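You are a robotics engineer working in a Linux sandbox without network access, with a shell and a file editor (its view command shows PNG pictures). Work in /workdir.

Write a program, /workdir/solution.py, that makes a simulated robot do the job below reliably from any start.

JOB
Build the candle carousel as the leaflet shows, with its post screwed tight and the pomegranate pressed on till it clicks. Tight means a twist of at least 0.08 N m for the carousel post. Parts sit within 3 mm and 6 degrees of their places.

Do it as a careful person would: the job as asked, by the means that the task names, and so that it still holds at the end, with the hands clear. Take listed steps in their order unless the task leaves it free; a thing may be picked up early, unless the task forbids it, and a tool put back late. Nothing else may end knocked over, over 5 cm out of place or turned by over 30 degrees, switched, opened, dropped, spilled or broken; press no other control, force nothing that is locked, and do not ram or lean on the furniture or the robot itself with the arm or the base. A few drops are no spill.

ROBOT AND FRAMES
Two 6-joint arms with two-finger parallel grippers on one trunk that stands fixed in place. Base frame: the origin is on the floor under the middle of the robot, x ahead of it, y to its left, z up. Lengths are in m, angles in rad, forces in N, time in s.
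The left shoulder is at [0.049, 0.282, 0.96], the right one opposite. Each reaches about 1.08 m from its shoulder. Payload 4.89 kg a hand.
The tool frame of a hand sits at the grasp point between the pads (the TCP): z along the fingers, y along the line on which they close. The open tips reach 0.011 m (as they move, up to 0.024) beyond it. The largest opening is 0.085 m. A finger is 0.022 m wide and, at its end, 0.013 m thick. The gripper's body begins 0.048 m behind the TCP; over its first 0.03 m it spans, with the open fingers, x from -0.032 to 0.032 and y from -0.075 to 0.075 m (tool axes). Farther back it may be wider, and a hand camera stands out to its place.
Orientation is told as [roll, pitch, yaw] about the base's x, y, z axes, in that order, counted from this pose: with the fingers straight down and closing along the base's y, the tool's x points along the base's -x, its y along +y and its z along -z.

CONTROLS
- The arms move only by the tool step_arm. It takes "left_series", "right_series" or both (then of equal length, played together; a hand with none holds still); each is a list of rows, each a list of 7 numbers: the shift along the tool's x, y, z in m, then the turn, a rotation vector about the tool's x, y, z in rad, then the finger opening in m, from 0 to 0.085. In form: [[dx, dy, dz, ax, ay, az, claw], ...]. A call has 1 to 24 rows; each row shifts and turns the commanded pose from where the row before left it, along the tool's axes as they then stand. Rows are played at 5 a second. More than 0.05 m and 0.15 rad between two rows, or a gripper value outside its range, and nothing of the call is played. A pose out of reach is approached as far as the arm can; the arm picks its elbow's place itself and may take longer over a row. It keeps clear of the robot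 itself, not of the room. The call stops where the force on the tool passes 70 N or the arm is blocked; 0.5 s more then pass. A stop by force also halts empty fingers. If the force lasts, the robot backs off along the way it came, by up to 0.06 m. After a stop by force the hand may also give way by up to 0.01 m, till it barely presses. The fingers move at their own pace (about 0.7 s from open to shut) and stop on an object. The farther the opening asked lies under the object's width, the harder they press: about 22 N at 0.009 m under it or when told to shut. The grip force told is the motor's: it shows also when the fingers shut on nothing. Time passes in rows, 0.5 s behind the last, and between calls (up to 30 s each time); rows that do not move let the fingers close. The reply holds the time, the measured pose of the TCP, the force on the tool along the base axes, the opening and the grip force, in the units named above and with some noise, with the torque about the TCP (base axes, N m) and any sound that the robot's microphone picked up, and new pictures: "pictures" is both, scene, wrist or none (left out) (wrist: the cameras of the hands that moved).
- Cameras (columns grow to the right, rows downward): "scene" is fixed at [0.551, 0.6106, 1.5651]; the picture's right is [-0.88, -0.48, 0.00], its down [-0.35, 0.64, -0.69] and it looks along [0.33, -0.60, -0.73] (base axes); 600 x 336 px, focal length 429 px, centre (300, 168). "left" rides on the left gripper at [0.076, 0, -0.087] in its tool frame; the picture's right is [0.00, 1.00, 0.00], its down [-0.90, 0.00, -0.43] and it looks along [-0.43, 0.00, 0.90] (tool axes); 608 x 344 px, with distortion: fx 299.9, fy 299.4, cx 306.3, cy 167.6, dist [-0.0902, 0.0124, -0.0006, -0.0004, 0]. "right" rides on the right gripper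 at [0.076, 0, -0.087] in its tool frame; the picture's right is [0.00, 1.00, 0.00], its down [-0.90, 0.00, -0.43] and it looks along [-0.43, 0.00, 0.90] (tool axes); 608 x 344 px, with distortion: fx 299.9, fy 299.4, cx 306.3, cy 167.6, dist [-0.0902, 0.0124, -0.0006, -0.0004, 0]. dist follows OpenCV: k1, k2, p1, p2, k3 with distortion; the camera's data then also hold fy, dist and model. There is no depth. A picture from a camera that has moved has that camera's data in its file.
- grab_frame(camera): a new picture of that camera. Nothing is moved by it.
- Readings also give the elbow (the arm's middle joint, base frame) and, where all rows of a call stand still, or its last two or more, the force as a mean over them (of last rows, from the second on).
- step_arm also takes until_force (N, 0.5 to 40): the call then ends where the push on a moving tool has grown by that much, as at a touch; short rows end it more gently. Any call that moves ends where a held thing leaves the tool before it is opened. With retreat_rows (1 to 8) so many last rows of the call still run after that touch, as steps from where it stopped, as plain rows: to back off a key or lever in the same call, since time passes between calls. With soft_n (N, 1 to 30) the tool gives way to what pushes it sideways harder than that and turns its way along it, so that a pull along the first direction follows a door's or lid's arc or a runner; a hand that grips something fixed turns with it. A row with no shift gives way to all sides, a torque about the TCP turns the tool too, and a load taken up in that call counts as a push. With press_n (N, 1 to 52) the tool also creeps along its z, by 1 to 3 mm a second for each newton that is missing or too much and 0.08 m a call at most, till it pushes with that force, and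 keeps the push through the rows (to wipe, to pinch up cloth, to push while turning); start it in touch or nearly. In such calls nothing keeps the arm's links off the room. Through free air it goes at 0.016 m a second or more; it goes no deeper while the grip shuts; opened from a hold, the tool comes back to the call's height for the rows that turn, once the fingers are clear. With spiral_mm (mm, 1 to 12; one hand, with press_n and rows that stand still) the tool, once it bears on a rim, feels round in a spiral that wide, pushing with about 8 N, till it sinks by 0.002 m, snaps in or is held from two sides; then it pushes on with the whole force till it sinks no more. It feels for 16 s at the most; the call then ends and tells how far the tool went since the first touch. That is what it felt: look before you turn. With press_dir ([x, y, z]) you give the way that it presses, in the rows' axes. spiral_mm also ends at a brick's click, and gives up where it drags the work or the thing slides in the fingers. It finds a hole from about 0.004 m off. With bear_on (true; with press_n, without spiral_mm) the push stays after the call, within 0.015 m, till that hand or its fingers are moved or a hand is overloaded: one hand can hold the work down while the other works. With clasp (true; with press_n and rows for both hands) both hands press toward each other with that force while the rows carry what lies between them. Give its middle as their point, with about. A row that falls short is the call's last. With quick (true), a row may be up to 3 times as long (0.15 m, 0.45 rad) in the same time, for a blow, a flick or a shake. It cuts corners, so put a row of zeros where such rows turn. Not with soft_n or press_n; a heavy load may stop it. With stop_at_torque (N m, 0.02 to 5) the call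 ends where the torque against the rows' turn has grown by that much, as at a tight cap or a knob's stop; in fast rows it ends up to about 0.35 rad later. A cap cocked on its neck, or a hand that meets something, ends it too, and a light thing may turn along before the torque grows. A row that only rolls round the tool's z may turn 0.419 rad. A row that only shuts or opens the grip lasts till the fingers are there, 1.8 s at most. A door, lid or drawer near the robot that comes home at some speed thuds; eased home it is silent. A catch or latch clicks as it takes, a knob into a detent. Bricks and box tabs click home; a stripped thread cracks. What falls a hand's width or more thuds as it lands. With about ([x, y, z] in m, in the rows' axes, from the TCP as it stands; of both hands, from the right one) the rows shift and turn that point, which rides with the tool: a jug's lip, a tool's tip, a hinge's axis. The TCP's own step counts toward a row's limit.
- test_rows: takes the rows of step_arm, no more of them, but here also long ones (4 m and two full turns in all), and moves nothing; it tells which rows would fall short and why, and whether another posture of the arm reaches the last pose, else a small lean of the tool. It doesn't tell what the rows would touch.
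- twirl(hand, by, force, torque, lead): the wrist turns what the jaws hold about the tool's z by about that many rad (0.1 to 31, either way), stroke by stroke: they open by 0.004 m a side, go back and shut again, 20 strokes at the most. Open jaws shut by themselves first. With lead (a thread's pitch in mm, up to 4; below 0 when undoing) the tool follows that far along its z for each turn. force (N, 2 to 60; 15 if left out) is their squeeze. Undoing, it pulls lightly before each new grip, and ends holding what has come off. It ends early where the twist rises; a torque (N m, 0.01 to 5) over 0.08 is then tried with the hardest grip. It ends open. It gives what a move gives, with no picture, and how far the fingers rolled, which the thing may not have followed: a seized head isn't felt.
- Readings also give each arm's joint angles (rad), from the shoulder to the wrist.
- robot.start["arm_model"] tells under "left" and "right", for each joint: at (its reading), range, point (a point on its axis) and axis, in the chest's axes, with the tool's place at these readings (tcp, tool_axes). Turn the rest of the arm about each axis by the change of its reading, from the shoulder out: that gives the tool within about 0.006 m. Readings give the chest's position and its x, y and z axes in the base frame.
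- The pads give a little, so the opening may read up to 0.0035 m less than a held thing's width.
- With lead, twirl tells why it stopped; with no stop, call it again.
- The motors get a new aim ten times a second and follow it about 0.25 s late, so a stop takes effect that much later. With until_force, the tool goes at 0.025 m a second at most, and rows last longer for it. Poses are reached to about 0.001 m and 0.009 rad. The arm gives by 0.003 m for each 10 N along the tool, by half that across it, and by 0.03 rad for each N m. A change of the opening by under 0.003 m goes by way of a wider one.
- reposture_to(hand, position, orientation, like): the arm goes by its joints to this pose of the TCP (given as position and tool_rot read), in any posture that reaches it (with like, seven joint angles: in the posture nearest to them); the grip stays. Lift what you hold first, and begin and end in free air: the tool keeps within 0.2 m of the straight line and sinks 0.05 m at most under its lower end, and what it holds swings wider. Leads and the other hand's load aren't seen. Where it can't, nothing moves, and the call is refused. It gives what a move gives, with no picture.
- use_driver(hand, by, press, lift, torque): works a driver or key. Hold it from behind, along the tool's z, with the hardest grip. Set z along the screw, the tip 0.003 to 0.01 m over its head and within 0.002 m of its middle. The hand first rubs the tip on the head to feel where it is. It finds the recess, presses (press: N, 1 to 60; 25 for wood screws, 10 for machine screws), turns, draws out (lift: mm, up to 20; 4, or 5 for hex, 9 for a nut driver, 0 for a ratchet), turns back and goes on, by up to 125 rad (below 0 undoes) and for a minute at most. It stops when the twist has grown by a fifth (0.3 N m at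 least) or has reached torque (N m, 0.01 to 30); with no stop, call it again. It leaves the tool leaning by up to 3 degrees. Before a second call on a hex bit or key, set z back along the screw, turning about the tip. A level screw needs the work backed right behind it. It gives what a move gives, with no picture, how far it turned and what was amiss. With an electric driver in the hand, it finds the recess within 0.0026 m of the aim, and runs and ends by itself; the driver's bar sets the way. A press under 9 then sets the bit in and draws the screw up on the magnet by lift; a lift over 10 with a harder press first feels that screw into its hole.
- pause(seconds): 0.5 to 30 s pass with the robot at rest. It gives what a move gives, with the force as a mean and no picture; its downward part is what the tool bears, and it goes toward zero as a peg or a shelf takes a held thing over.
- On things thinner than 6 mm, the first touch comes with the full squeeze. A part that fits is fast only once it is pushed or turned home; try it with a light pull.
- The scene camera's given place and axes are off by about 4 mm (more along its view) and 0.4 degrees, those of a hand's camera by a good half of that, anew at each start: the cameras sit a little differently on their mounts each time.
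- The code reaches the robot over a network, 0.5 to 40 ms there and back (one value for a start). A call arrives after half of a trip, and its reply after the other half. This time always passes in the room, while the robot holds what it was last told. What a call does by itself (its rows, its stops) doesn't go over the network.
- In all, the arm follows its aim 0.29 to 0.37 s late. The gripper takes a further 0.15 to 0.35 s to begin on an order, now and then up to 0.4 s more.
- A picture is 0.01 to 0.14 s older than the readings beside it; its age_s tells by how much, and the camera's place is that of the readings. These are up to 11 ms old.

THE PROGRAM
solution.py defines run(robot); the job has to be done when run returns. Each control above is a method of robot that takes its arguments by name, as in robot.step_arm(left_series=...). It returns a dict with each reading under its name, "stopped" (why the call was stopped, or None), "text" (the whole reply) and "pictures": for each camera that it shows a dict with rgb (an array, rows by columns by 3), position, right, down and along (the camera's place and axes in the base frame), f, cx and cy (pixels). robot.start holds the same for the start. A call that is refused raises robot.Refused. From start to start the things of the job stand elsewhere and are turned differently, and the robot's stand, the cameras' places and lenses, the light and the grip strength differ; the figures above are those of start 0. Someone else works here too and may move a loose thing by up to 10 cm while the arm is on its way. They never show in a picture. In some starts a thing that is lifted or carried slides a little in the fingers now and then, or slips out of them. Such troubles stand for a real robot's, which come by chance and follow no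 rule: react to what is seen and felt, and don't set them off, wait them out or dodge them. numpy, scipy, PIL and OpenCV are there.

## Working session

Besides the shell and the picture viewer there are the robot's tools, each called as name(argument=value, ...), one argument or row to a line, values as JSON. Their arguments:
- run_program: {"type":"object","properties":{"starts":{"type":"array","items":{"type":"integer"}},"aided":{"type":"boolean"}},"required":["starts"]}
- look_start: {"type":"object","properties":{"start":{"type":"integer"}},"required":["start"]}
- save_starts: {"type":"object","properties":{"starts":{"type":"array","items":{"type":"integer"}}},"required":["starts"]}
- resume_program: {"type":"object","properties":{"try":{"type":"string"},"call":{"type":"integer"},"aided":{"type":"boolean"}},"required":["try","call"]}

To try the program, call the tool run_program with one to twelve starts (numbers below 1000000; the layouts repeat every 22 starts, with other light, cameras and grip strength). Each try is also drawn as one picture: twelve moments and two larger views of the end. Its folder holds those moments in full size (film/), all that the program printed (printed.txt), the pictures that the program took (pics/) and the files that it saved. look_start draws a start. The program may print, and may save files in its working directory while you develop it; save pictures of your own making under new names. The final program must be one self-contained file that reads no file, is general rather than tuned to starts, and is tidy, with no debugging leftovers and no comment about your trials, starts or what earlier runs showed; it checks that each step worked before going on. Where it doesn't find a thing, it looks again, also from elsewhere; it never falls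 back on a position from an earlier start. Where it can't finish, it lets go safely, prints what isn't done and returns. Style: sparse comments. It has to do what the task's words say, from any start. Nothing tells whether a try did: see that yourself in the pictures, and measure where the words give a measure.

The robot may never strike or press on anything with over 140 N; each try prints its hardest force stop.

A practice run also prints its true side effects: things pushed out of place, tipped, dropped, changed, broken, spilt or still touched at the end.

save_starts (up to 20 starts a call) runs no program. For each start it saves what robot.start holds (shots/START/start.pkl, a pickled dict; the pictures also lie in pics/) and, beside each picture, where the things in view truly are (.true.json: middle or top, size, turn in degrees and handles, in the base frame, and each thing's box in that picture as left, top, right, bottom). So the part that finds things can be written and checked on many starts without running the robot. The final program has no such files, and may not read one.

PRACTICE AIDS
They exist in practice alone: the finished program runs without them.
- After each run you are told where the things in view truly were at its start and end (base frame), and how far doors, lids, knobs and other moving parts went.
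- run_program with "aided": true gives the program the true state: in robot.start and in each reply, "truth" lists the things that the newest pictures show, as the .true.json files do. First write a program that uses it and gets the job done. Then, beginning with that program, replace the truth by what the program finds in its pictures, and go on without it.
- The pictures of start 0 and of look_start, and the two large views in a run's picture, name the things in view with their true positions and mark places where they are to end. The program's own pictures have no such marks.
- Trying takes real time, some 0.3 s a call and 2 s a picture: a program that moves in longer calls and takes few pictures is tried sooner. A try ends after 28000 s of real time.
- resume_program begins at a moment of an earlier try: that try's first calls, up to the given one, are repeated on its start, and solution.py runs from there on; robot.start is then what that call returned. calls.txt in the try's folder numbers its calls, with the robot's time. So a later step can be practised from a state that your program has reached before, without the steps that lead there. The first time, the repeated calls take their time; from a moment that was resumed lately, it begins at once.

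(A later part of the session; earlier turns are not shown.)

```bash
cd /workdir; cat src/h_plan.py
```

```text
# ---------------------------------------------------------------- planning

STEEPEST = 1.13
DROP_MARGIN = 0.024
SHOVE = 0.035
PACE = np.array([16, 16, 12, 7, 7, 7])


class Space:
    """The room round one arm as it is now, with some things left out."""

    def __init__(self, world, arm, other, other_pose, without=()):
        self.world, self.arm = world, arm
        clouds = [apply(t.T, t.kind.cloud) for t in world.things if t not in without and t.held is None]
        self.tree = cKDTree(np.vstack([apply(world.board, FIXTURE_CLOUD), *clouds]))
        T, balls = other.skeleton(other.joints(other_pose)[0])
        self.other = np.vstack([balls, apply(T, np.outer((0, -0.08, -0.16), Z))])

    def room_gap(self, points):
        local = apply(inv(self.world.board), points)
        walls = np.minimum(DESK[1, 0] - local[..., 0], local[..., 1] - DESK[0, 1]) - 0.01
        return np.minimum(points[..., 2] - self.world.floor(points) - self.world.unknown_height, walls).min(-1)

    def clearance(self, T, claw, load=None, cap=0.02):
        """Free distance round hand, arm and load at each pose; below 0 where it touches or can't reach."""
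        q, room = self.arm.joints(T)
        bodies = [(gripper(round(claw / MM)), T)] + ([(load[0], T @ load[1])] if load else [])
        balls = self.arm.skeleton(q)[1]
        own = np.concatenate([balls, apply(T, np.outer((0, -0.08, -0.16), Z))], 1)
        least = np.min([np.where(room > 0, cap, -1), self.room_gap(balls) - LINK_RADIUS,
                        self.tree.query(balls, distance_upper_bound=0.1)[0].min(1) - LINK_RADIUS - 0.005,
                        np.linalg.norm(own[:, :, None] - self.other, axis=-1).min((1, 2)) - 0.19,
                        *(self.room_gap(apply(P, shape.corners)) for shape, P in bodies)], axis=0)
        for shape, P in bodies:
            alive = least > -0.005
            least[alive] = np.minimum(least[alive], shape.clearance(P[alive], self.tree, cap))
        return least

    def leg(self, a, b, fine=1):
        """Poses along the straight way between two sets of joint angles."""
        T = self.arm.skeleton(np.linspace(a, b, 9))[0]
        steps = np.array([gap(A, B) for A, B in zip(T, T[1:])]) / (0.046, 0.14)
        return self.arm.skeleton(np.linspace(a, b, fine * (int(8 * steps.max()) + 1) + 1))[0][1:]

    def stations(self, T):
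        """Poses round a pose by way of which it may be reached or left."""
        inward = unit((self.arm.base - T[:3, 3]) * (1, 1, 0))
        shifts = [up * Z + back * inward for up in (0.04, 0.09, 0.15, 0.22, 0.29) for back in (0, 0.07, 0.16)]
        shifts += [up * Z + 0.07 * side for up in (0, 0.17) for side in heading(circle(8))]
        poses = pose([-0.06 * T[:3, 2], *shifts]) @ T
        return poses[poses[:, 2, 3] < 1.14]

    def route(self, goal, claw, load, margin):
        """Rows of poses from the arm's aim to the goal that keep a margin from everything, or None."""
        ends = np.array([self.arm.aim, goal])
        slack, (first, last) = self.clearance(ends, claw, load), self.arm.joints(ends)[0]
        vias = np.vstack([self.stations(T) for T in ends])
        swing, *_, roll = (first + last) / 2
        nodes = np.vstack([first, last, self.arm.joints(vias[self.clearance(vias, claw, load) > margin])[0],
                           (swing, 0.25, 1.55, 0, 0, roll), (swing, -0.2, 1.9, 0, 0, roll)])
        astray = self.world.inward(self.arm.skeleton(nodes)[0][:, :3, 3], 0.09) * bool(load)
        effort = np.linalg.norm((nodes[:, None] - nodes) * PACE, axis=-1) + 1 + 200 * np.linalg.norm(astray, axis=1)

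        @functools.lru_cache(None)
        def free(a, b):
            T = self.leg(nodes[a], nodes[b], 3)
            away = np.linalg.norm(T[:, None, :3, 3] - ends[:, :3, 3], axis=-1)
            need = np.minimum((np.minimum(slack, 0.8 * slack) - 0.001 + 0.25 * away).min(1), margin)
            return all((self.clearance(T[k::3], claw, load) > need[k::3]).all() for k in (2, 0, 1))

        for _ in range(250):
            previous, path = dijkstra(effort, indices=0, return_predecessors=True)[1], [1]
            while path[0] > 0:
                path.insert(0, previous[path[0]])
            if path[0] < 0:
                break
            steps = list(zip(path, path[1:]))
            blocked = next((step for step in steps if not free(*step)), None)
            if not blocked:
                legs = [self.leg(nodes[a], nodes[b]) for a, b in steps]
                return [T for leg in legs for T in (*leg, leg[-1])][:-1]
            effort[blocked] = np.inf
        return None

    def lift(self):
        """Rows that take a part just gripped clear of its neighbours and away from the desk's edge."""
        arm = self.arm
        inward = self.world.inward(arm.held.centre, 0.08)
        for shift in (inward, inward / 2, 0 * Z, -0.03 * (arm.aim[:3, 2] + Z)):
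            rows = pose(np.linspace(0.012 * Z, shift + 0.03 * Z, 4)) @ arm.aim
            if self.clearance(rows, arm.width, arm.load).min() > 0.004:
                break
        return list(rows)

    def viewpoints(self, point, distance, used):
        """Tool poses from which the hand's camera has a clear and new sight of a point, handiest first."""
        R = np.array([rot(yaw * Z) @ DOWN @ rot(pitch * Y) for yaw in circle(12) for pitch in (0.3, 0, -0.3, -0.6)])
        sight = R @ CAMERA[:3, :3] @ unit((0, -0.2, 1))
        T = pose(point - distance * sight - R @ CAMERA[:3, 3], R)
        q, room = self.arm.joints(T)
        cover = self.world.cover(self.arm.held)[1:]
        cost = np.abs(q - self.arm.joints(self.arm.aim)[0]).max(1) + 3 * (1 + sight[:, 2]) - np.minimum(room, 1)
        for k in np.argsort(cost):
            eye = point - distance * sight[k]
            if any(np.linalg.norm(eye - view.eye) < 0.3 * distance for view in used):
                continue
            reaches = (shape.cast(apply(inv(P), eye), sight[k:k + 1] @ P[:3, :3])[0][0] for shape, P in cover)
            if self.clearance(T[k:k + 1], self.arm.claw, self.arm.load)[0] > 0.019 and min(reaches) >= distance - 0.04:
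                yield T[k]

    def rate(self, tools, paths, claw, load=None):
        """For each stack of equally good tool poses, the least cost of working at one, and that pose."""
        T = tools.reshape(-1, 4, 4)
        paths = [T, *paths(T)]
        room = np.min([self.arm.joints(P)[1] for P in paths], axis=0)
        least = np.where(room > 0.1, 0.015, 0)
        for P in paths:
            alive = least > 0.0015
            least[alive] = np.minimum(least[alive], self.clearance(P[alive], claw, load, 0.015))
        cost = 2 * (1 - np.minimum(room, 1)) ** 2 + 0.5 * (1 + T[:, 2, 2]) + 0.05 * np.abs(self.arm.joints(T)[0][:, 5])
        cost = np.where(least > 0.0015, cost + 0.012 / np.maximum(least, 1e-4) - 0.8, np.inf).reshape(tools.shape[:-2])
        return cost.min(-1), np.take_along_axis(tools, cost.argmin(-1)[..., None, None, None], -3)[..., 0, :, :]

    def rate_picks(self, thing, grips):
        """Costs and tool poses of taking a part with each grip."""
        def paths(tools):
            lifted = pose(way_out(thing)) @ tools
            return backed(tools, 0.015), backed(tools, 0.035), backed(tools, HOVER), lifted, backed(lifted, 0.03)

        cost, tools = self.rate(spun(thing.kind, thing.T[None]) @ grips.before[:, None], paths, grips.opening)
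        askew = np.abs(grips.before - grips.after).max((1, 2)) > 1e-6
        return np.where(askew & (thing.T[2, 1] > -0.2), np.inf, cost + grips.cost), tools

    def rate_seats(self, kind, holds):
        """Costs and tool poses, by hold and free seat, of putting a part in; a hold is the tool in the part's frame."""
        def paths(tools):
            return raised(tools, depth), raised(tools, depth + 0.03), backed(tools, 0.02), backed(tools, HOVER)

        seats, depth = self.world.base(kind).T @ kind.joint.seats[self.world.free_seats(kind)], kind.joint.depth
        first, index = np.unique(holds.round(9), axis=0, return_index=True, return_inverse=True)[1:]
        cost, tools = self.rate(spun(kind, seats) @ holds[first, None, None], paths, kind.grips.width + 0.006)
        return cost[index.ravel()], tools[index.ravel()]

    def resting_places(self):
        """Tool poses just over free spots of the mat, each with the handy rest that the load should fall into."""
        thing, claw = self.arm.held, self.arm.grips.width + DROP_MARGIN
        spots = apply(self.world.board, grid((0, 0, 0), (0.09, 0.29), 0.029).reshape(-1, 3))
        free = np.minimum(self.tree.query(spots + 0.01 * Z)[0], 0.09)
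        spots = spots[np.argsort(0.1 * np.linalg.norm(spots - self.arm.base, axis=1) - free)[:12]]
        places = pose(spots[:, None], rot(circle(24)[:, None] * Z)).reshape(-1, 4, 4)
        corners, centre = apply(thing.held, thing.shape.corners), apply(thing.held, thing.shape.centre)
        rests = np.vstack(spun(thing.kind, pose(R=thing.kind.rests)) @ inv(thing.held))
        R = rests[rests[:, 2, 2].argmin(), :3, :3]

        def over(R, points, height):
            return places @ pose(np.r_[-R[:2] @ centre, height - (points @ R[2]).min()], R)

        for lean in np.linspace(STEEPEST, 0.4, 5):
            leaning = rot(unit(np.cross(Z, R[:, 2])) * max(between(R[:, 2], -Z) - lean, 0)) @ R
            tools = over(leaning, np.vstack([corners, gripper(round(claw / MM)).corners]), 0.008)
            cost = self.rate(tools[:, None], lambda T: (raised(T, 0.04), backed(T, HOVER)), claw, self.arm.load)[0]
            order = np.argsort(cost + np.linspace(0, 0.5, len(cost)) + RNG.uniform(0, 1, len(cost)))
            if cost.min() < np.inf:
                return [(tools[k], over(R, corners, 0)[k] @ thing.held) for k in order[:20] if cost[k] < np.inf]
        return []

    def ways_out(self, thing):
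        """The directions in which a part can slide, and how much open space it has at the end of each."""
        world, ways, points = self.world, heading(circle(24)), apply(thing.T, thing.kind.cloud[::5])
        swept = points + 0.003 * Z + np.multiply.outer((0.3, 0.6, 1, 1.3), SHOVE * ways)[:, :, None]
        fixed = [(RACKS, world.board)] + [(t.shape, t.T) for t in world.things if t.base or t.kind not in STEPS]
        room = np.min([swept[..., 2] - world.floor(swept), *(s.distance(apply(inv(T), swept)) for s, T in fixed)], 0)
        ends = thing.centre + SHOVE * ways
        safe = (dot(world.inward(ends, 0.07), ways) > -0.001) & ~world.inward(ends, 0.045).any(1)
        free = safe & (room.min((0, 2)) > -0.003)
        return ways[free], np.minimum(self.tree.query([swept[-1], swept[-1] + 0.12 * Z])[0], 0.1).mean((0, 2))[free]

    def shoves(self, thing):
        """Ways to push a part into the open with the shut fingers, as (cost, tool pose, shift)."""
        def approach(T):
            return [backed(T, distance) for distance in (0, 0.015, 0.035, HOVER)]

        def sweep(T):
            return *approach(T), pose(shifts / 2) @ T, *approach(pose(shifts) @ T)

        points, fingers, (ways, openness) = apply(thing.T, thing.kind.cloud), gripper(0), self.ways_out(thing)
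        behind, tree = points[:, None] - 0.006 * ways - 0.002 * Z, cKDTree(points)
        # The fingers must meet a steep face or a raised edge; up a slope they would only pin the part.
        square = np.argwhere((tree.query(behind)[0] > 0.005) & (behind[..., 2] > points[:, 2].min() + 0.004))
        if not len(square):
            return []
        n, k = RNG.choice(square, 2000).T
        R = Rotation.from_euler("zyz", RNG.uniform(0, (7, STEEPEST, 7), (len(k), 3))).as_matrix() @ DOWN
        tips = apply(pose(R=R), fingers.corners[fingers.corners[:, 2] > 0.02])
        leading = tips[np.arange(len(k)), dot(tips, ways[k, None] - Z).argmax(1)]
        tools, shifts = pose(behind[n, k] - 0.002 * Z - leading, R), (SHOVE + 0.006) * ways[k]
        cost = 150 * np.linalg.norm(np.cross(points[n] - thing.centre, ways[k]), axis=1) - 200 * openness[k]
        cost += self.rate(tools[:, None], sweep, 0)[0]
        return [(c, T, shift) for c, T, shift in zip(cost, tools, shifts)
                if c < np.inf and fingers.clearance(np.array(approach(T)), tree, 0.004).min() > 0.003]


def way_out(thing):
    """The shift that frees a part from where it lies."""
    lift = 0.032 if thing.kind is POSTS else thing.kind.joint.depth + 0.003
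    return lift * thing.T[:3, 2] if thing.T[2, 2] > 0.98 else 0.008 * Z
```

```bash
cd /workdir; cat src/i_job.py
```

```text
# ---------------------------------------------------------------- the job

SURVEY = ((-0.07, 0.3), (0.15, 0.31), (0.15, 0.1), (-0.07, 0.1))
HOPS = ((0, 0), (0, 1), (0, -1), (1, 0), (-1, 0), (0, 2), (0, -2), (1, 1), (-1, -1), (1, -1), (-1, 1), (2, 0), (-2, 0))
TIGHT = 0.12
TRIES = 5
PATIENCE = 30
MOST_STEPS = 200


class NoWay(Trouble):
    """No free way leads there; nothing has moved."""


class NotFound(Trouble):
    """The whole desk was searched in vain."""
    weight = 3


class Job:
    def __init__(self, robot):
        readings = dict(robot.start)
        self.world = World()
        self.arms = [Arm(robot, hand, readings, self.world) for hand in HANDS]

    # ---- getting about

    def other(self, arm):
        return self.arms[arm is self.arms[0]]

    def space(self, arm, *without, now=False):
        other = self.other(arm)
        return Space(self.world, arm, other, other.T if now else other.rest, without)

    def way(self, arm, goals):
        space = self.space(arm, now=True)
        for margin, goal in itertools.product((0.018, 0.008, 0.003), goals):
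            rows = space.route(goal, arm.claw, arm.load, margin)
            if rows:
                return rows
        raise NoWay(f"no free way for the {arm.hand} hand")

    def park(self, arm):
        if arm.busy:
            arm.go(self.way(arm, [arm.rest]))
            arm.busy = False

    def travel(self, arm, goals):
        """Goes to the first goal that can be reached and gives the picture from there."""
        self.park(self.other(arm))
        return arm.look(self.way(arm, goals))

    def inspect(self, point, distance, used=(), arms=()):
        """A picture of a point from a place not used yet, or None."""
        arms = arms or [arm for arm in self.arms if arm.held] or self.arms
        for arm in sorted(arms, key=lambda arm: np.linalg.norm(arm.base - point) - 0.1 * arm.busy):
            sights = list(itertools.islice(self.space(arm).viewpoints(point, distance, used), 5))
            if sights:
                with contextlib.suppress(NoWay):
                    return self.travel(arm, sights)
        return None

    # ---- finding the parts

    def survey(self):
        world, views = self.world, [arm.view() for arm in self.arms]
        for arm, view in zip(self.arms, views):
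            arm.calibrate([view])
        while not world.find_board(views):
            if len(views) > 4:
                raise Trouble("the mat wasn't found")
            views += [arm.look(arm.line(raised(arm.aim, 0.04) @ turn(0.15 * Y))) for arm in self.arms]
        world.find_leaflet(views)
        close = []
        for arm, first in zip(self.arms[::-1], views[1::-1]):
            own = [self.inspect(apply(world.board, (x, y * arm.side, 0)), 0.36, arms=[arm]) for x, y in SURVEY]
            own = [view for view in own if view]
            arm.calibrate([first, *own])
            close += own
        world.find_board(close or views)
        world.find_leaflet(views + close)
        world.search_all(views + close)
        self.look_around([spot for view in close for spot in world.oddities(view)])

    def look_around(self, hints):
        """Looks for the missing parts: at the hints and at odd patches, each from two sides, then all over the desk."""
        world, views, aims = self.world, [], []
        spots = apply(world.board, grid((0.1, -0.08, 0), (0.2, 0.45), 0.17).reshape(-1, 3))
        spots += RNG.normal(0, (0.02, 0.02, 0), spots.shape)
        spots = sorted(spots, key=lambda spot: min((np.linalg.norm(spot - hint) for hint in hints), default=0))
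        while spots and world.lacking() and len(aims) < 40:
            hints = [hint for hint in hints if sum(np.linalg.norm(hint - aim) < 0.04 for aim in aims) < 2]
            aims.append(hints[0] if hints else spots.pop(0))
            view = self.inspect(aims[-1], max(0.24 if hints else 0.32, 0.19 + world.unknown_height), views)
            if view:
                views.append(view)
                world.search_all(views[-2:], thorough=len(views) > 1)
                hints = world.oddities(view) + hints
        world.last_seen = None

    def find_foot(self):
        """Looks for the foot anew; what is built on it has gone along with it."""
        world, foot = self.world, self.world.foot
        view = self.inspect(foot.centre, 0.4)
        if view and world.track(foot, [view]):
            return
        world.forget(foot)
        try:
            self.look_around([world.last_seen])
        finally:
            for found in world.all(FOOTS):
                world.things.remove(found)
                world.move(foot, min(found.T @ SPINS[::45], key=lambda T: gap(T, foot.T)[1]))
            world.things.append(foot)

    # ---- taking a part

    def options(self, thing, direct):
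        """Ways to take a part, for its seat or else to lay it down better, as (cost, arm, grips, number, tool pose)."""
        kind, found = thing.kind, []
        for arm, grips in itertools.product(self.arms, [kind.grips] if direct else [kind.grips, *kind.spares]):
            cost, tools = self.space(arm, thing).rate_picks(thing, grips)
            which = np.flatnonzero(cost < np.inf)
            if not direct:
                lean = np.arccos(np.clip(-kind.rests[:, 2] @ grips.after[:, :3, 2].T, -1, 1)).min(0)
                cost += 5 * np.maximum(lean - STEEPEST, 0)
            elif len(which):
                space = self.space(arm, thing, self.world.base(kind))
                cost[which] += space.rate_seats(kind, grips.after[which])[0].min(1)
            found += [(cost[k] + thing.tried[arm.hand, grips, k] - 0.2 * arm.busy, arm, grips, k, tools[k])
                      for k in which if cost[k] < np.inf]
        return sorted(found, key=itemgetter(0))

    def fetch(self, kind):
        """Takes a loose part, by choice the nearest to the foot; one that can't go straight to a seat is shifted."""
        loose = [thing for thing in self.world.all(kind) if not thing.base]
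        pressed = kind is not FINIALS or any("snap" in arm.heard for arm in self.arms)
        if pressed and any(map(self.world.claim, loose)):
            return
        loose.sort(key=lambda thing: np.linalg.norm(thing.centre - self.world.foot.centre))
        plans = sorted(itertools.product(loose, (True, False)), key=lambda plan: plan[0].tries if plan[1] else 2.5)
        for thing, direct in plans:
            for _, arm, grips, k, tool in self.options(thing, direct)[:8]:
                try:
                    if self.take(arm, thing, grips, k, tool):
                        thing.tries = 0 if direct else TRIES
                    return
                except NoWay:
                    thing.tried[arm.hand, grips, k] += 3
        self.shove(loose[RNG.integers(len(loose))])

    def shove(self, thing):
        """Looks closely at a part that no grip suits and, if it lies as was thought, pushes it into the open."""
        world, before, views = self.world, thing.T, []
        for _ in range(2):
            views += filter(None, [self.inspect(thing.centre, 0.22, views)])
        if views and not world.refit(thing, views) or offset(thing.kind, before, thing.T) > 0.004:
            return
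        plans = [(*plan, arm) for arm in self.arms for plan in self.space(arm, thing).shoves(thing)]
        for _, tool, shift, arm in sorted(plans, key=itemgetter(0))[:8]:
            arm.claw = 0.0
            with contextlib.suppress(NoWay):
                self.travel(arm, [backed(tool, HOVER)])
                if not arm.touches(arm.line(tool, 0.005), 3):
                    arm.feel(shift, 4)
                    thing.T = pose(SHOVE * unit(shift)) @ thing.T
                world.update(arm.withdraw(), thing)
                break
        raise Trouble(f"no grip suited a {thing.kind.name}")

    def take(self, arm, thing, grips, k, tool):
        """Takes a part, unless the picture from above it shows that the plan needs making anew."""
        arm.claw, arm.grips, name = grips.opening, grips, thing.kind.name
        if not self.world.update(self.travel(arm, [backed(tool, HOVER)]), thing):
            return False
        thing.tried[arm.hand, grips, k] += 1
        thing.tries += 1
        tool = min(spun(thing.kind, thing.T[None], 360)[0] @ grips.before[k], key=lambda T: gap(T, tool)[1])
        touched = arm.touches(arm.line(backed(tool, 0.03), 0.005), 4) or arm.settle(tool, 0.0008, -tool[:3, 2])
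        if touched and gap(arm.T, tool)[0] > 0.002:
            self.world.update(arm.withdraw(), thing)
            raise Trouble(f"the fingers met something on their way to a {name}")
        arm.set_claw(grips.width - 0.01)
        width = arm.width
        if arm.empty() or width > grips.width + 0.005:
            arm.set_claw(grips.opening)
            self.world.update(arm.withdraw(), thing)
            raise Trouble(f"the fingers closed to {width / MM:.1f} mm on a {name}")
        error = inv(arm.T) @ tool
        error = pose(error[:3, 3] * (1, 0, 1), rot(rotvec(error[:3, :3]) * Y))
        arm.held, thing.held = thing, error @ inv(grips.after[k]) @ grips.before[k] @ inv(tool) @ thing.T
        if arm.feel(way_out(thing), 12):
            arm.let_go(0.006)
            raise Trouble(f"a {name} is stuck")
        arm.go(self.space(arm).lift())
        return True

    def lay_down(self, arm):
        """Lays the held part down, if may be where it can be taken straight to its seat."""
        thing, places = arm.held, self.space(arm).resting_places()
        if not places:
            raise Trouble(f"there is no room to lay the {thing.kind.name} down")
        tool = next((tool for tool, T in places if self.options(Thing(thing.kind, T), True)), places[0][0])
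        self.travel(arm, [raised(tool, 0.04)])
        arm.feel(-0.047 * Z, 2, 0.003)
        thing.tries, thing.tried = 0, collections.Counter()
        self.world.refit(thing, [arm.let_go(DROP_MARGIN)])

    # ---- putting it in its place

    def sight_load(self, arm, view, felt=False):
        """Measures how the part has slid and swung between the pads; with `felt`, its height is known from a touch."""
        thing, across = arm.held, arm.T[:3, 1]
        kind, axes = thing.kind, np.c_[np.cross(across, Z), across, Z]
        sway, sink = 0.03 if kind is FINIALS else 0.002, 0.0003 if felt else 0.004
        loose = spread((0.004, 0.0004, sink), (sway, 0.15, sway), axes)

        def attempt(start, doubt, favour, reach=np.inf):
            T, share, count = fit(thing.shape, start, [view], (), doubt, (10, 6, 4, 2.5, 2, 2))
            return favour * share * count * np.exp(-(gap(T, start)[0] / reach) ** 2), T, share

        tried = [attempt(thing.T, loose, 1), attempt(climb(kind, thing.T[None], [view], loose), loose, 0.9)]
        if kind is not VANES:
            tried += [attempt(thing.T, spread((0.0005, 0.0004, sink), 1e-5, axes), 1.2),
                      attempt(thing.T, spread((0.002, 0.0004, 1e-5), 1e-5, axes), 1.5, np.inf if felt else 0.0025)]
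        _, T, share = max(tried, key=itemgetter(0))
        if share < 0.5 * kind.par:
            raise Trouble(f"the {kind.name} isn't seen where the fingers should hold it")
        thing.T, thing.held = T, inv(arm.T) @ T
        view.block((thing.shape, T))

    def look_past(self, arm, tool, aside):
        """Pictures from both sides of a tool pose, where hand and load don't hide what lies under it."""
        views, heights = [], np.array([0.03, 0.045, 0.06, 0.09])
        for T in sorted(tool @ pose([aside * Y, -aside * Y]), key=lambda T: gap(T, arm.aim)[0]):
            goals = np.vstack([raised(P, heights) for P in blend(tool, T, (1, 0.6))])
            goals = goals[self.space(arm).clearance(goals, arm.claw, arm.load) > 0.01]
            views.append(self.travel(arm, [*goals[:3], raised(tool, 0.03)]))
            self.sight_load(arm, views[-1])
        return views

    def deliver(self, arm):
        thing, world = arm.held, self.world
        kind, joint, base = thing.kind, thing.kind.joint, world.base(thing.kind)
        thing.tries += 1
        cost, tools = self.space(arm, base).rate_seats(kind, inv(thing.held)[None])
        if cost.min() == np.inf:
            thing.tries = TRIES
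            raise Trouble(f"the {kind.name} can't be put in as it is held")
        number, tool = world.free_seats(kind)[cost.argmin()], tools[0, cost.argmin()]
        if not world.track(base, self.look_past(arm, raised(tool, joint.depth), 0.04 + 0.01 * thing.tries)):
            if thing.tries > 1:
                self.find_foot()
            raise Trouble(f"the {base.kind.name} isn't seen where it was")
        seat = base.T @ joint.seats[number]
        home = thing.tool_for(seat, tool)
        if np.greater(gap(home, tool), (0.008, 0.15)).any():
            return
        self.sight_load(arm, self.travel(arm, raised(home, joint.depth + np.array([0.03, 0.05]))))
        if not self.insert(arm, seat):
            thing.tries += 2
            arm.go(arm.line(raised(arm.aim, 0.03)))
            raise Trouble(f"the {kind.name} didn't go in")
        thing.base, thing.seat, thing.fast, thing.tries = base, number, kind is not POSTS, 0
        self.verify(thing, arm.let_go(0.006))

    def insert(self, arm, seat):
        """Lowers the held part into its seat; if it lands on the rim, it is lifted, seen anew and tried aside."""
        thing, kind, joint, axis = arm.held, arm.held.kind, arm.held.kind.joint, seat[:3, 2]
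        end, hops, arm.heard = PEG * (kind is VANES), list(HOPS), ""

        def height():
            return apply(thing.T, end)[2] - apply(seat, end)[2]

        for _ in HOPS:
            before, home = thing.held, thing.tool_for(seat, arm.aim)
            above = pose(seat[:3, :3] @ np.r_[hops.pop(0) * joint.play, joint.depth + 0.002]) @ home
            if not arm.settle(above, 0.00035, axis, apply(thing.held, end)):
                arm.feel(-0.0055 * axis, 2, 0.001)
            if height() < joint.depth - 0.0012:
                arm.feel(-(height() + 0.002 + 0.0003 * joint.push) * axis, joint.push, 0.0015)
            if "snap" in arm.heard if kind is FINIALS else height() < 0.0024 + THREAD * (kind is POSTS):
                return True
            # The rim tells what the camera hardly can: how low the part hangs.
            excess = height() - joint.depth
            if excess > 0.008:
                break
            if excess > 0.001:
                thing.held = inv(arm.T) @ raised(thing.T, -excess)
            view = arm.look(arm.line(raised(arm.aim, 0.005 + max(-excess, 0)), 0.004))
            self.sight_load(arm, view, felt=excess > 0.001)
            if offset(kind, before, thing.held) > 0.0015:
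                hops = list(HOPS)
        return False

    def verify(self, thing, view):
        """Checks that a part sits in its seat, from other places too if in doubt; if not, it counts as loose."""
        world, views = self.world, [view]
        world.move(thing, thing.seated())
        while not world.sits(thing, views[-1]):
            view = self.inspect(thing.centre, 0.2, views) if len(views) < 3 else None
            if not view:
                if max(world.exposed(thing, view) for view in views) > 0.4:
                    self.unseat(thing, views[-1])
                    raise Trouble(f"a {thing.kind.name} doesn't sit in its place")
                return
            views.append(view)

    def unseat(self, thing, view):
        for rider in [other for other in self.world.things if other.base is thing]:
            self.unseat(rider, view)
        thing.base = thing.seat = None
        self.world.refit(thing, [view])

    def screw(self, post):
        world, foot = self.world, post.base
        arm = min(self.arms, key=lambda arm: (not arm.busy, np.linalg.norm(arm.base - foot.centre)))
        tools = pose(foot.T[:3, 3] + (0.124 + THREAD) * Z, rot(circle(24)[:, None] * Z) @ DOWN)
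        tool = tools[np.abs(arm.joints(tools)[0][:, 5]).argmin()]
        arm.claw = POSTS.grips.opening
        view = self.travel(arm, [backed(tool, HOVER)])
        if not world.track(foot, [view]) or np.linalg.norm(foot.T[:2, 3] - tool[:2, 3]) > 0.006:
            self.find_foot()
            raise Trouble("the foot isn't seen where it was")
        post.tries += 1
        if post.tries > 3:
            post.tries = 0
            return self.unseat(post, view)
        tool[:2, 3] = foot.T[:2, 3]
        if arm.touches(arm.line(backed(tool, 0.03), 0.005), 4) or arm.settle(tool, 0.0004):
            arm.withdraw()
            raise Trouble("the fingers met something on their way to the post")
        for _ in range(5):
            stopped = arm.call(arm.robot.twirl, hand=arm.hand, by=12.0, force=15.0, torque=TIGHT, lead=1.0)["stopped"]
            if stopped:
                break
        arm.aim = arm.T
        arm.set_claw(POSTS.grips.opening)
        view = arm.withdraw()
        if "torque asked for" not in (stopped or ""):
            raise Trouble(f"the post isn't tight: {stopped or 'it turns freely'}")
        world.track(foot, [view])
        post.fast = True
        self.verify(post, view)

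    # ---- the whole

    def undone(self):
        return [kind for kind in STEPS if sum(bool(t.base) and t.fast for t in self.world.all(kind)) < kind.count]

    def review(self):
        """Checks once more the parts that a picture of the finished carousel shows."""
        view = self.inspect(self.world.foot.centre + 0.14 * Z, 0.3)
        for thing in self.world.built():
            if view and thing.base and self.world.exposed(thing, view) > 0.6:
                self.verify(thing, view)

    def carry(self, arm):
        if arm.held.tries < TRIES and arm.width < arm.grips.width + 0.002:
            self.deliver(arm)
        else:
            self.lay_down(arm)

    def step(self):
        """Does the next thing that is due; tells whether the job is done."""
        world, holding, undone = self.world, [arm for arm in self.arms if arm.held], self.undone()
        if holding:
            self.carry(holding[0])
        elif world.last_seen is not None:
            self.look_around([world.last_seen])
        elif not undone:
            self.review()
            return True
        elif world.missing(FOOTS) or world.missing(undone[0]) == len(world.free_seats(undone[0])) > 0:
            self.look_around([])
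            if world.lacking():
                raise NotFound(f"no {world.lacking()[0].name} was found")
        elif world.free_seats(undone[0]):
            self.fetch(undone[0])
        else:
            self.screw(world.all(POSTS)[0])
        return False

    def build(self):
        self.survey()
        troubles = collections.Counter()
        for _ in range(MOST_STEPS):
            try:
                if self.step():
                    return
            except Trouble as trouble:
                print(trouble)
                troubles[str(trouble)] += trouble.weight
                if sum(troubles.values()) > PATIENCE or troubles[str(trouble)] > PATIENCE / 3:
                    return

    def finish(self):
        """Lays down what the hands still hold and takes them out of the way."""
        for arm in sorted(self.arms, key=lambda arm: not arm.held):
            with contextlib.suppress(Trouble):
                if arm.held:
                    self.lay_down(arm)
            with contextlib.suppress(Trouble):
                if arm.held:
                    arm.feel(-0.4 * Z, 2)
                    arm.let_go(DROP_MARGIN)
            with contextlib.suppress(Trouble):
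                if self.world.board is not None:
                    self.park(arm)


def run(robot):
    job = Job(robot)
    try:
        job.build()
    except Trouble as trouble:
        print(trouble)
    job.finish()
    undone = ", ".join(kind.name for kind in job.undone())
    print(f"Not done: {undone}." if undone else "The carousel is built.")
```

```bash
cd /workdir; cat src/a_base.py src/c_parts.py src/d_kinds.py
```

```text
"""Builds the candle carousel: post, tealights, hub, vanes, pomegranate."""
import collections
import contextlib
import copy
import functools
import itertools
from operator import itemgetter

import cv2
import numpy as np
from scipy.linalg import block_diag
from scipy.ndimage import map_coordinates
from scipy.sparse.csgraph import dijkstra
from scipy.spatial import ConvexHull, cKDTree
from scipy.spatial.transform import Rotation

MM = 1e-3
X, Y, Z = np.eye(3)
HANDS = ("left", "right")


# ---------------------------------------------------------------- poses

def unit(v):
    v = np.asarray(v, float)
    return v / np.maximum(np.linalg.norm(v, axis=-1, keepdims=True), 1e-12)


def dot(a, b):
    return (a * b).sum(-1)


def rot(v):
    return Rotation.from_rotvec(v).as_matrix()


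def rotvec(R):
    return Rotation.from_matrix(R).as_rotvec()


def pose(p=(0, 0, 0), R=np.eye(3)):
    p, R = np.asarray(p, float), np.asarray(R, float)
    T = np.zeros(np.broadcast_shapes(p.shape[:-1], R.shape[:-2]) + (4, 4))
    T[..., :3, :3], T[..., :3, 3], T[..., 3, 3] = R, p, 1
    return T


def turn(v):
    return pose(R=rot(v))


def inv(T):
    Rt = np.swapaxes(T[..., :3, :3], -1, -2)
    return pose(-(Rt @ T[..., :3, 3:])[..., 0], Rt)


def apply(T, points):
    """Points (N, 3) or one point carried by one pose or by a stack of poses."""
    points = np.asarray(points, float)
    if points.ndim == 1:
        return T[..., :3, :3] @ points + T[..., :3, 3]
    return points @ np.swapaxes(T[..., :3, :3], -1, -2) + T[..., None, :3, 3]


def align(a, b):
    """The least rotation that takes direction a to direction b."""
    axis = np.cross(a, b)
    angle = np.arctan2(np.linalg.norm(axis), np.dot(a, b))
    if np.linalg.norm(axis) < 1e-9:
        axis = np.cross(a, X if abs(a[0]) < 0.9 else Y)
    return rot(unit(axis) * angle)


def between(a, b):
    return np.arccos(np.clip(np.sum(unit(a) * unit(b), -1), -1, 1))


def gap(A, B):
    """Distance and angle between two poses."""
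    return np.linalg.norm(A[:3, 3] - B[:3, 3]), np.linalg.norm(rotvec(A[:3, :3].T @ B[:3, :3]))


def blend(A, B, t):
    t = np.asarray(t, float)[:, None]
    return pose(A[:3, 3] + t * (B[:3, 3] - A[:3, 3]), A[:3, :3] @ rot(t * rotvec(A[:3, :3].T @ B[:3, :3])))


def circle(count):
    return np.arange(count) * 2 * np.pi / count


def heading(angle):
    return np.stack([np.cos(angle), np.sin(angle), 0 * angle], -1)


def raised(T, height):
    return pose(np.multiply.outer(height, Z)) @ T


def backed(T, distance):
    return T @ pose(np.multiply.outer(distance, -Z))


def nudge(T, centre, step):
    """T shifted by step[:3] and turned by step[3:] about `centre`, all in outer axes."""
    R = rot(step[3:])
    return pose(centre + step[:3] - R @ centre, R) @ T


# ---------------------------------------------------------------- the robot's hand and the parts

PIXEL = np.array([-0.5, -0.5])
OPEN = 0.085
CAMERA = pose((0.076, 0, -0.087), rot(-0.445 * Y) @ rot(np.pi / 2 * Z))
PAD_BIAS = pose((0, -0.16 * MM, -0.29 * MM), rot(-0.0012 * X))


def fingertip(width):
    """How far the tips reach beyond the TCP."""
    return np.sqrt(0.0572 ** 2 - (width / 2 - 0.0054) ** 2) - 0.0325


@functools.lru_cache(None)
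def gripper(millimetres, corner=0.1):
    h, tip = millimetres / 2, fingertip(millimetres * MM) / MM
    root, arc = tip - 37.5, corner * (heading(circle(12)[:4])[:, :2] - 1)
    pad = [(-11, root), (11, root)] + [(s * (11 + x), tip + y) for x, y in arc for s in (1, -1)]
    finger = [(h + 6.5, root), (h + 13, root), (h + 13, tip - 11), (h + 10.5, tip - 7.3), (h + 6.5, tip - 7.3)]
    knuckle = [(h + 1, tip - 38), (h + 12, tip - 37), (h + 33, tip - 46), (h + 33, tip - 57), (h + 1, tip - 52)]
    link = [(h + 1, tip - 46), (h + 15, tip - 46), (22, -78), (5, -78)]
    side = [(prism(pad, h, h + 1.4, 1), BLACK), (prism(pad, h + 1.4, h + 6.5, 1), METAL),
            (prism(finger, -7.3, 7.3, 0), BLACK), (prism(knuckle, -14, 14, 0), OTHER), (prism(link, -20, 20, 0), OTHER),
            (box(-15, 15, 58, 76, -98, -33), OTHER), (box(-15, 15, 30, 70, -98, -72), OTHER)]
    return Shape(side + [(corners * (1, -1, 1), colour) for corners, colour in side] + [
        (lathe((32, -62), (43, -80), (43, -200), sides=10), OTHER), (box(-62, -30, -20, 20, -150, -92), OTHER),
        (apply(CAMERA, box(-17, 17, -17, 17, -34, 2)), OTHER), (box(30, 90, -10, 10, -140, -105), OTHER)])


def blade(radius, inset):
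    a = np.linspace(-1, 1, 9) * np.radians(17.93)
    outline = [(31.33 + inset, s * (10.18 - inset)) for s in (1, -1)] + list(
        zip(radius * np.cos(a), (radius - 3 * inset) * np.sin(a)))
    return apply(BLADE, prism(outline, inset - 0.87, 0.87 - inset))


BLADE = pose((0, 0, 4.6 * MM), rot(np.radians(22.2) * X))
TAB = [(12, 0), (33, 0), (49.7, 4.6), (49.7, 15.5), (45.2, 20), (16.5, 20), (12, 15.5)]
PIP = np.array([(-2.8, 0), (0.2, 1.2), (1.6, 1), (2.3, 0), (1.6, -1), (0.2, -1.2)])
PIPS = [(65.9, 0), (63.2, 0.169), (63.2, -0.169), (47.8, 0.109), (47.8, -0.109)]
VANE = Shape([(prism(TAB, -1.25, 1.25, 1), WOOD), (box(12, 23.9, -1.25, 1.25, -12.8, 0.01), WOOD),
              (blade(78.78, 0), RED), (blade(83.55, 0.01), WHITE), (blade(90, 0.02), GREEN)]
             + [(apply(BLADE @ turn(a * Z), prism(PIP + (r, 0), 0.8, 0.9)), DARK) for r, a in PIPS])
HUB = Shape([(lathe((27.75, 0), (27.75, 18)), WOOD), (lathe((2.75, -0.01), (2.75, 18.01), sides=10), DARK, 0)]
            + [(box(11.6, 24.4, -1.9, 1.9, 4, 18.01) @ rot(a * Z).T, DARK, 0) for a in circle(6)])
POST = Shape([(lathe((7.9, 1), (7.9, 124), sides=20), WALNUT), (lathe((8, 0), (8, 14), sides=20), BRASS),
              (lathe((8, 122.3), (8, 125), sides=20), BRASS),
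              (lathe((2.4, 124), (2.4, 153), (0.5, 156.4), sides=10), METAL)])
TEALIGHT = Shape([(lathe((19, 0), (18.4, 16)), MIRROR), (lathe((18.3, 15.9), (18.41, 16.02)), RED),
                  (lathe((18.5, -0.02), (18.4, 0.1)), TIN)])
BALL = np.linspace(-1.35, 1.35, 10)
FINIAL = Shape([(lathe(*zip(13.9 * np.cos(BALL) ** 0.9, 33.85 + 12.5 * np.sin(BALL)), sides=20), RED),
                (lathe((6.45, 0), (6.55, 9), (4.6, 23), sides=16), BRASS),
                (lathe((2.5, 44), (4.35, 52.1), sides=8), RED)])
RINGS = 51 * MM * heading(circle(4) + np.pi / 4)
FOOT = Shape([(lathe((77, -14), (77, -2.2), (75, 0), sides=48), WHITE), (lathe((3, -1), (3, 10.4), sides=10), BRASS)]
             + [(lathe((23, -1), (23, 4), sides=24) + c, BRASS) for c in RINGS]
             + [(lathe((19.8, -2), (19.8, 4.01), sides=24) + c, BRASS, 2 + k) for k, c in enumerate(RINGS)]
             + [(lathe((40, -18), (40, -13), sides=6), WHITE)])
FIXTURES = [(box(-119.6, 39.4, s * 180 - 12.8, s * 180 + 12.8, -1, 18.4), WOOD) for s in (1, -1)] + [
    (box(90.8, 128.9, -19.2, 19.2, -1, 25), WOOD)]
RACKS = Shape(FIXTURES)
BOARD = Shape([(box(-155.1, 155.1, -350.2, 350.2, -1.7, -0.7), MAT)] + FIXTURES)
LEAFLET = Shape([(prism([(0, 0), (193, 0), (120, 265)], -210, 210, 1), WHITE)])



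# ---------------------------------------------------------------- grips, seats and sorts of parts

OVERHAND = rot(np.pi * X)
SPINS = turn(circle(180)[:, None] * Z)
SLIDES = pose(np.linspace(-0.03, 0.03, 21)[:, None] * Z)
SIGHTS = np.array([rot(2.4 * k * Z) @ (np.sqrt(1 - z * z), 0, z) for k, z in enumerate(np.linspace(-1, 1, 300))])
VANE_CLOUD = cKDTree(VANE.cloud(3 * MM))
PEG = np.array([0.018, 0, -0.0128])
DROOP = nudge(np.eye(4), VANE.centre, np.array([0, 0, 0, 0, 0.06, 0]))
THREAD = 0.004


class Grips:
    """Ways to take a part at one width: the tool's pose in the part's frame before and after closing, and a cost."""

    def __init__(self, width, margin, *ways):
        self.width, self.opening = width * MM, min((width + 2 * margin) * MM, OPEN)
        self.before, self.after, self.cost = map(np.array, zip(*itertools.chain(*ways)))

    def narrowed(self):
        """The same grips for tight spots, with the fingers barely open."""
        return Grips(self.width / MM, 2.8, zip(self.before, self.after, self.cost + 1))


def grasp(point, R, width, depth=5, aside=0):
    """The tool's pose with the pads' ends `depth` beyond a point (all in mm)."""
    return pose(np.multiply(point, MM) - R @ (aside * MM, 0, fingertip(width * MM) - depth * MM), R)


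def round_grips(width, lowest, pitches, side=np.eye(4)):
    for pitch in np.radians(pitches):
        aside = -5 * np.sign(pitch) * (abs(pitch) > 0.3)
        height = lowest + 5 * np.cos(pitch) + (11 - abs(aside)) * abs(np.sin(pitch))
        T = side @ grasp((0, 0, height), OVERHAND @ rot(pitch * Y), width, aside=aside)
        yield T, T, 0.5 * pitch ** 2


def disc_spares(shape, width, lowest):
    sides = np.eye(4), pose(2 * shape.centre, OVERHAND)
    height = 2 * shape.centre[2] / MM
    edgewise = grasp((width / 2 - 4, 0, height / 2), np.c_[-Y, Z, -X], height)
    return [Grips(width, 7, *(round_grips(width, lowest, range(-60, 91, 15), side) for side in sides)),
            Grips(height, 7, [(side @ edgewise, side @ edgewise, 2) for side in sides])]


def stem_grips(height, width, depth, pitches, best=0.0, aside=0):
    for pitch in np.radians(pitches):
        T = grasp((0, 0, height), OVERHAND @ rot(pitch * Y), width, depth, aside * np.sign(pitch))
        yield T, T, 0.6 * (pitch - best) ** 2 + 4 / depth


def side_grips(heights, width, depth, lean, aside=0):
    """Grips across the axis of a lying part, the first heights preferred."""
    for (k, height), pitch, sign in itertools.product(enumerate(heights), range(-lean, lean + 1, 15), (1, -1)):
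        R = OVERHAND @ rot(sign * np.radians(90 + pitch) * Y)
        T = grasp((0, 0, height), R, width, depth, sign * aside)
        yield T, T, 0.6 * np.radians(pitch) ** 2 + 0.3 * k


def clear_of(cloud, T, opening):
    poses = backed(T, np.array([0, 0.006, 0.012, 0.03]))
    return gripper(round(opening)).clearance(poses, cloud, 0.002).min() > 0.0008


def tab_grips():
    """Grips on a vane's tab that keep clear of the hub; those that come askew right a lying vane as they close."""
    for x, pitch, flip in itertools.product((23, 30), np.radians((-30, -15, 0, 15, 30, 45)), (0, 1)):
        for z in range(8, 18):
            T = grasp((x, 0, z), rot(flip * np.pi * Z) @ OVERHAND @ rot(pitch * Y), 2.5)
            if clear_of(VANE_CLOUD, T, 15) and apply(T, gripper(3).corners)[:, 2].min() > 0.003:
                for skew in (0, 0.2, 0.4, 0.6):
                    before = nudge(T, 0.013 * Z, np.array([0, 0, 0, skew, 0, 0]))
                    yield before, T, pitch ** 2 + 1.5 * flip + 0.03 * z + 6 * skew ** 2
                break


def all_round(cloud, width, line, points, frame=np.eye(4), cost=0):
    """Grips from all round a closing line that keep clear of the rest of the part."""
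    ways = [frame @ grasp(point, align(Y, sign * unit(line)) @ rot(pitch * Y), width)
            for point in points for sign in (1, -1) for pitch in circle(24)]
    return Grips(width, 6, [(T, T, cost) for T in ways if clear_of(cloud, T, width + 12)])


class Joint:
    """Where a sort of part sits on its base; how deep it goes in, its play at the mouth and its slack once in (mm)."""

    def __init__(self, base, seats, depth, play, slack, push):
        self.base, self.seats, self.push = base, seats, push
        self.depth, self.play, self.slack = depth * MM, np.multiply(play, MM), slack * MM


class Kind:
    """A sort of part. `rests` are the (roll, pitch) in which it is handy, `falls` others in which it may lie.

    A `patch` (colour, least and most mm2) or a `disc` (radius, thickness) betrays it; `twins` are moves that leave it
    looking much the same; `par` is how well a picture usually bears it out. `spares` are grips to shift it with."""

    def __init__(self, name, shape, count, par, rests=((0, 0),), falls=(), patch=None, disc=None, twins=(),
                 joint=None, grips=None, spares=()):
        self.name, self.shape, self.count, self.par = name, shape, count, par
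        self.patch, self.disc, self.twins = patch, disc, twins
        self.joint, self.grips, self.spares = joint, grips, [*spares, *(spare.narrowed() for spare in spares)]
        self.lies = Rotation.from_euler("xy", [*rests, *falls], degrees=True).as_matrix()
        self.rests = self.lies[:len(rests)]
        self.cloud = shape.cloud(max(3 * MM, shape.radius / 18))
        self.points, normals, self.colours = shape.samples(30)
        facing = []
        for eye in shape.centre + 0.3 * SIGHTS:
            rays = self.points - eye
            seen = shape.cast(eye, unit(rays))[0] > np.linalg.norm(rays, axis=1) - MM
            facing.append(seen * np.abs(dot(unit(rays), normals)))
        self.facing = np.array(facing)


LEAFLETS = Kind("leaflet", LEAFLET, 1, 1)
FOOTS = Kind("foot", FOOT, 1, 0.38, disc=(0.077, 0.018), twins=[SPINS[:45]])
POSTS = Kind("post", POST, 1, 0.48, [(0, 0), (0, 90)], patch=(WALNUT, 500, 3000),
             twins=[SLIDES, SLIDES @ pose(0.125 * Z, OVERHAND)],
             joint=Joint(FOOTS, pose([(0, 0, 0)]), 10.4, (1, 1), 5, push=8),
             grips=Grips(16, 10, stem_grips(110, 16, 14, range(-30, 31, 15)),
                         stem_grips(110, 16, 3.5, (-45, 45, 52, 60), aside=7)),
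             spares=[Grips(16, 8, side_grips((70, 90, 50, 110, 30, 8, 124), 16, 4, 45))])
TEALIGHTS = Kind("tealight", TEALIGHT, 4, 0.85, falls=[(0, 90), (0, 157)], patch=(RED, 60, 1500), disc=(0.019, 0.016),
                 joint=Joint(FOOTS, pose(RINGS), 4, (0.9, 0.9), 2.5, push=5),
                 grips=Grips(38, 7, round_grips(38, 6, (-30, -20, -10, 0, 10, 20, 30, 45, 60))),
                 spares=disc_spares(TEALIGHT, 38, 4))
HUBS = Kind("hub", HUB, 1, 0.82, falls=[(0, 90), (0, 180)], disc=(0.028, 0.018),
            twins=[SPINS[:30], pose(2 * HUB.centre, OVERHAND) @ SPINS[:30]],
            joint=Joint(POSTS, pose([0.125 * Z]), 31.4, (2, 2), 3, push=8),
            grips=Grips(55.5, 7, round_grips(55.5, 4, range(-30, 61, 15))), spares=disc_spares(HUB, 55.5, 4))
VANES = Kind("vane", VANE, 6, 0.77, [(-23, 14), (-23, 14), (-22, 5), (0, 4)],
             falls=[(135, 0), (154, 16), (-81, -15), (-105, -18)],
             patch=(GREEN, 15, 900), twins=[BLADE @ turn([np.pi * X]) @ inv(BLADE)],
             joint=Joint(HUBS, pose(0.018 * Z, rot(circle(6)[:, None] * Z)), 12.8, (1.3, 0.6), 5, push=5),
             grips=Grips(2.5, 6.25, tab_grips()),
             spares=[all_round(VANE_CLOUD, 2.5, Y, [(18, 0, 13), (30, 0, 15), (43, 0, 15), (18, 0, -7)]),
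                     all_round(VANE_CLOUD, 1.7, Z, [(66, 12, 0), (66, -12, 0), (78, 0, 0)], BLADE),
                     all_round(VANE_CLOUD, 37.7, X, [(30.85, 0, 13), (30.85, 0, 15)]),
                     all_round(VANE_CLOUD, 11.9, X, [(17.95, 0, -8)], cost=1),
                     all_round(VANE_CLOUD, 78, X, [(51, 0, 4.6)], cost=2)])
FINIALS = Kind("pomegranate", FINIAL, 1, 0.58, [(0, 0), (0, 77)], patch=(RED, 150, 900),
               joint=Joint(HUBS, pose([0.021 * Z]), 10.4, (2, 2), 4, push=10),
               grips=Grips(27, 7, stem_grips(33.7, 27, 8, range(-60, 61, 15), -0.3)),
               spares=[Grips(27, 7, *(stem_grips(33.7, 27, depth, range(-135, 136, 15)) for depth in (8, 2.5))),
                       all_round(cKDTree(FINIAL.corners), 53.2, (0.22, 0, 1), [(1, 0, 26.3)], cost=2),
                       Grips(13, 5, side_grips((5,), 13, 3, 30, -4))])
STEPS = (POSTS, TEALIGHTS, HUBS, VANES, FINIALS)


def spun(kind, T, count=24):
    """For each of a stack of poses, those that are as good for a part of this kind."""
    return T[:, None] @ turn(circle(1 if kind is VANES else count)[:, None] * Z)


def offset(kind, A, B):
    """How far a part's ends lie apart between two poses; a round part's turn about its axis doesn't count."""
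    ends = kind.shape.corners if kind is VANES else kind.shape.corners * Z
    return np.linalg.norm(apply(A, ends) - apply(B, ends), axis=1).max()


class Thing:
    """A part at a pose: loose, `held` (its pose in the tool's frame), or in seat number `seat` of `base`.

    `tries` counts the attempts at its next step, `tried` those with each grip."""

    def __init__(self, kind, T, merit=0.0):
        self.kind, self.shape, self.T, self.merit = kind, kind.shape, T, merit
        self.base = self.seat = self.held = None
        self.fast = False
        self.tries = 0
        self.tried = collections.Counter()

    @property
    def centre(self):
        return apply(self.T, self.shape.centre)

    def tool_for(self, T, near):
        """Of the tool poses that bring the held part to a pose, the one turned most like `near`."""
        tools = spun(self.kind, T[None], 360)[0] @ inv(self.held)
        return tools[dot(tools[:, :3, :3], near[:3, :3]).sum(1).argmax()]

    def seated(self):
        """Its pose if it sits as it should, turned about its axis as it is now."""
        seat = raised(self.base.T @ self.kind.joint.seats[self.seat], THREAD * (not self.fast))
        if self.kind is VANES:
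            return seat @ DROOP
        return pose(seat[:3, 3], align(self.T[:3, 2], seat[:3, 2]) @ self.T[:3, :3])
```

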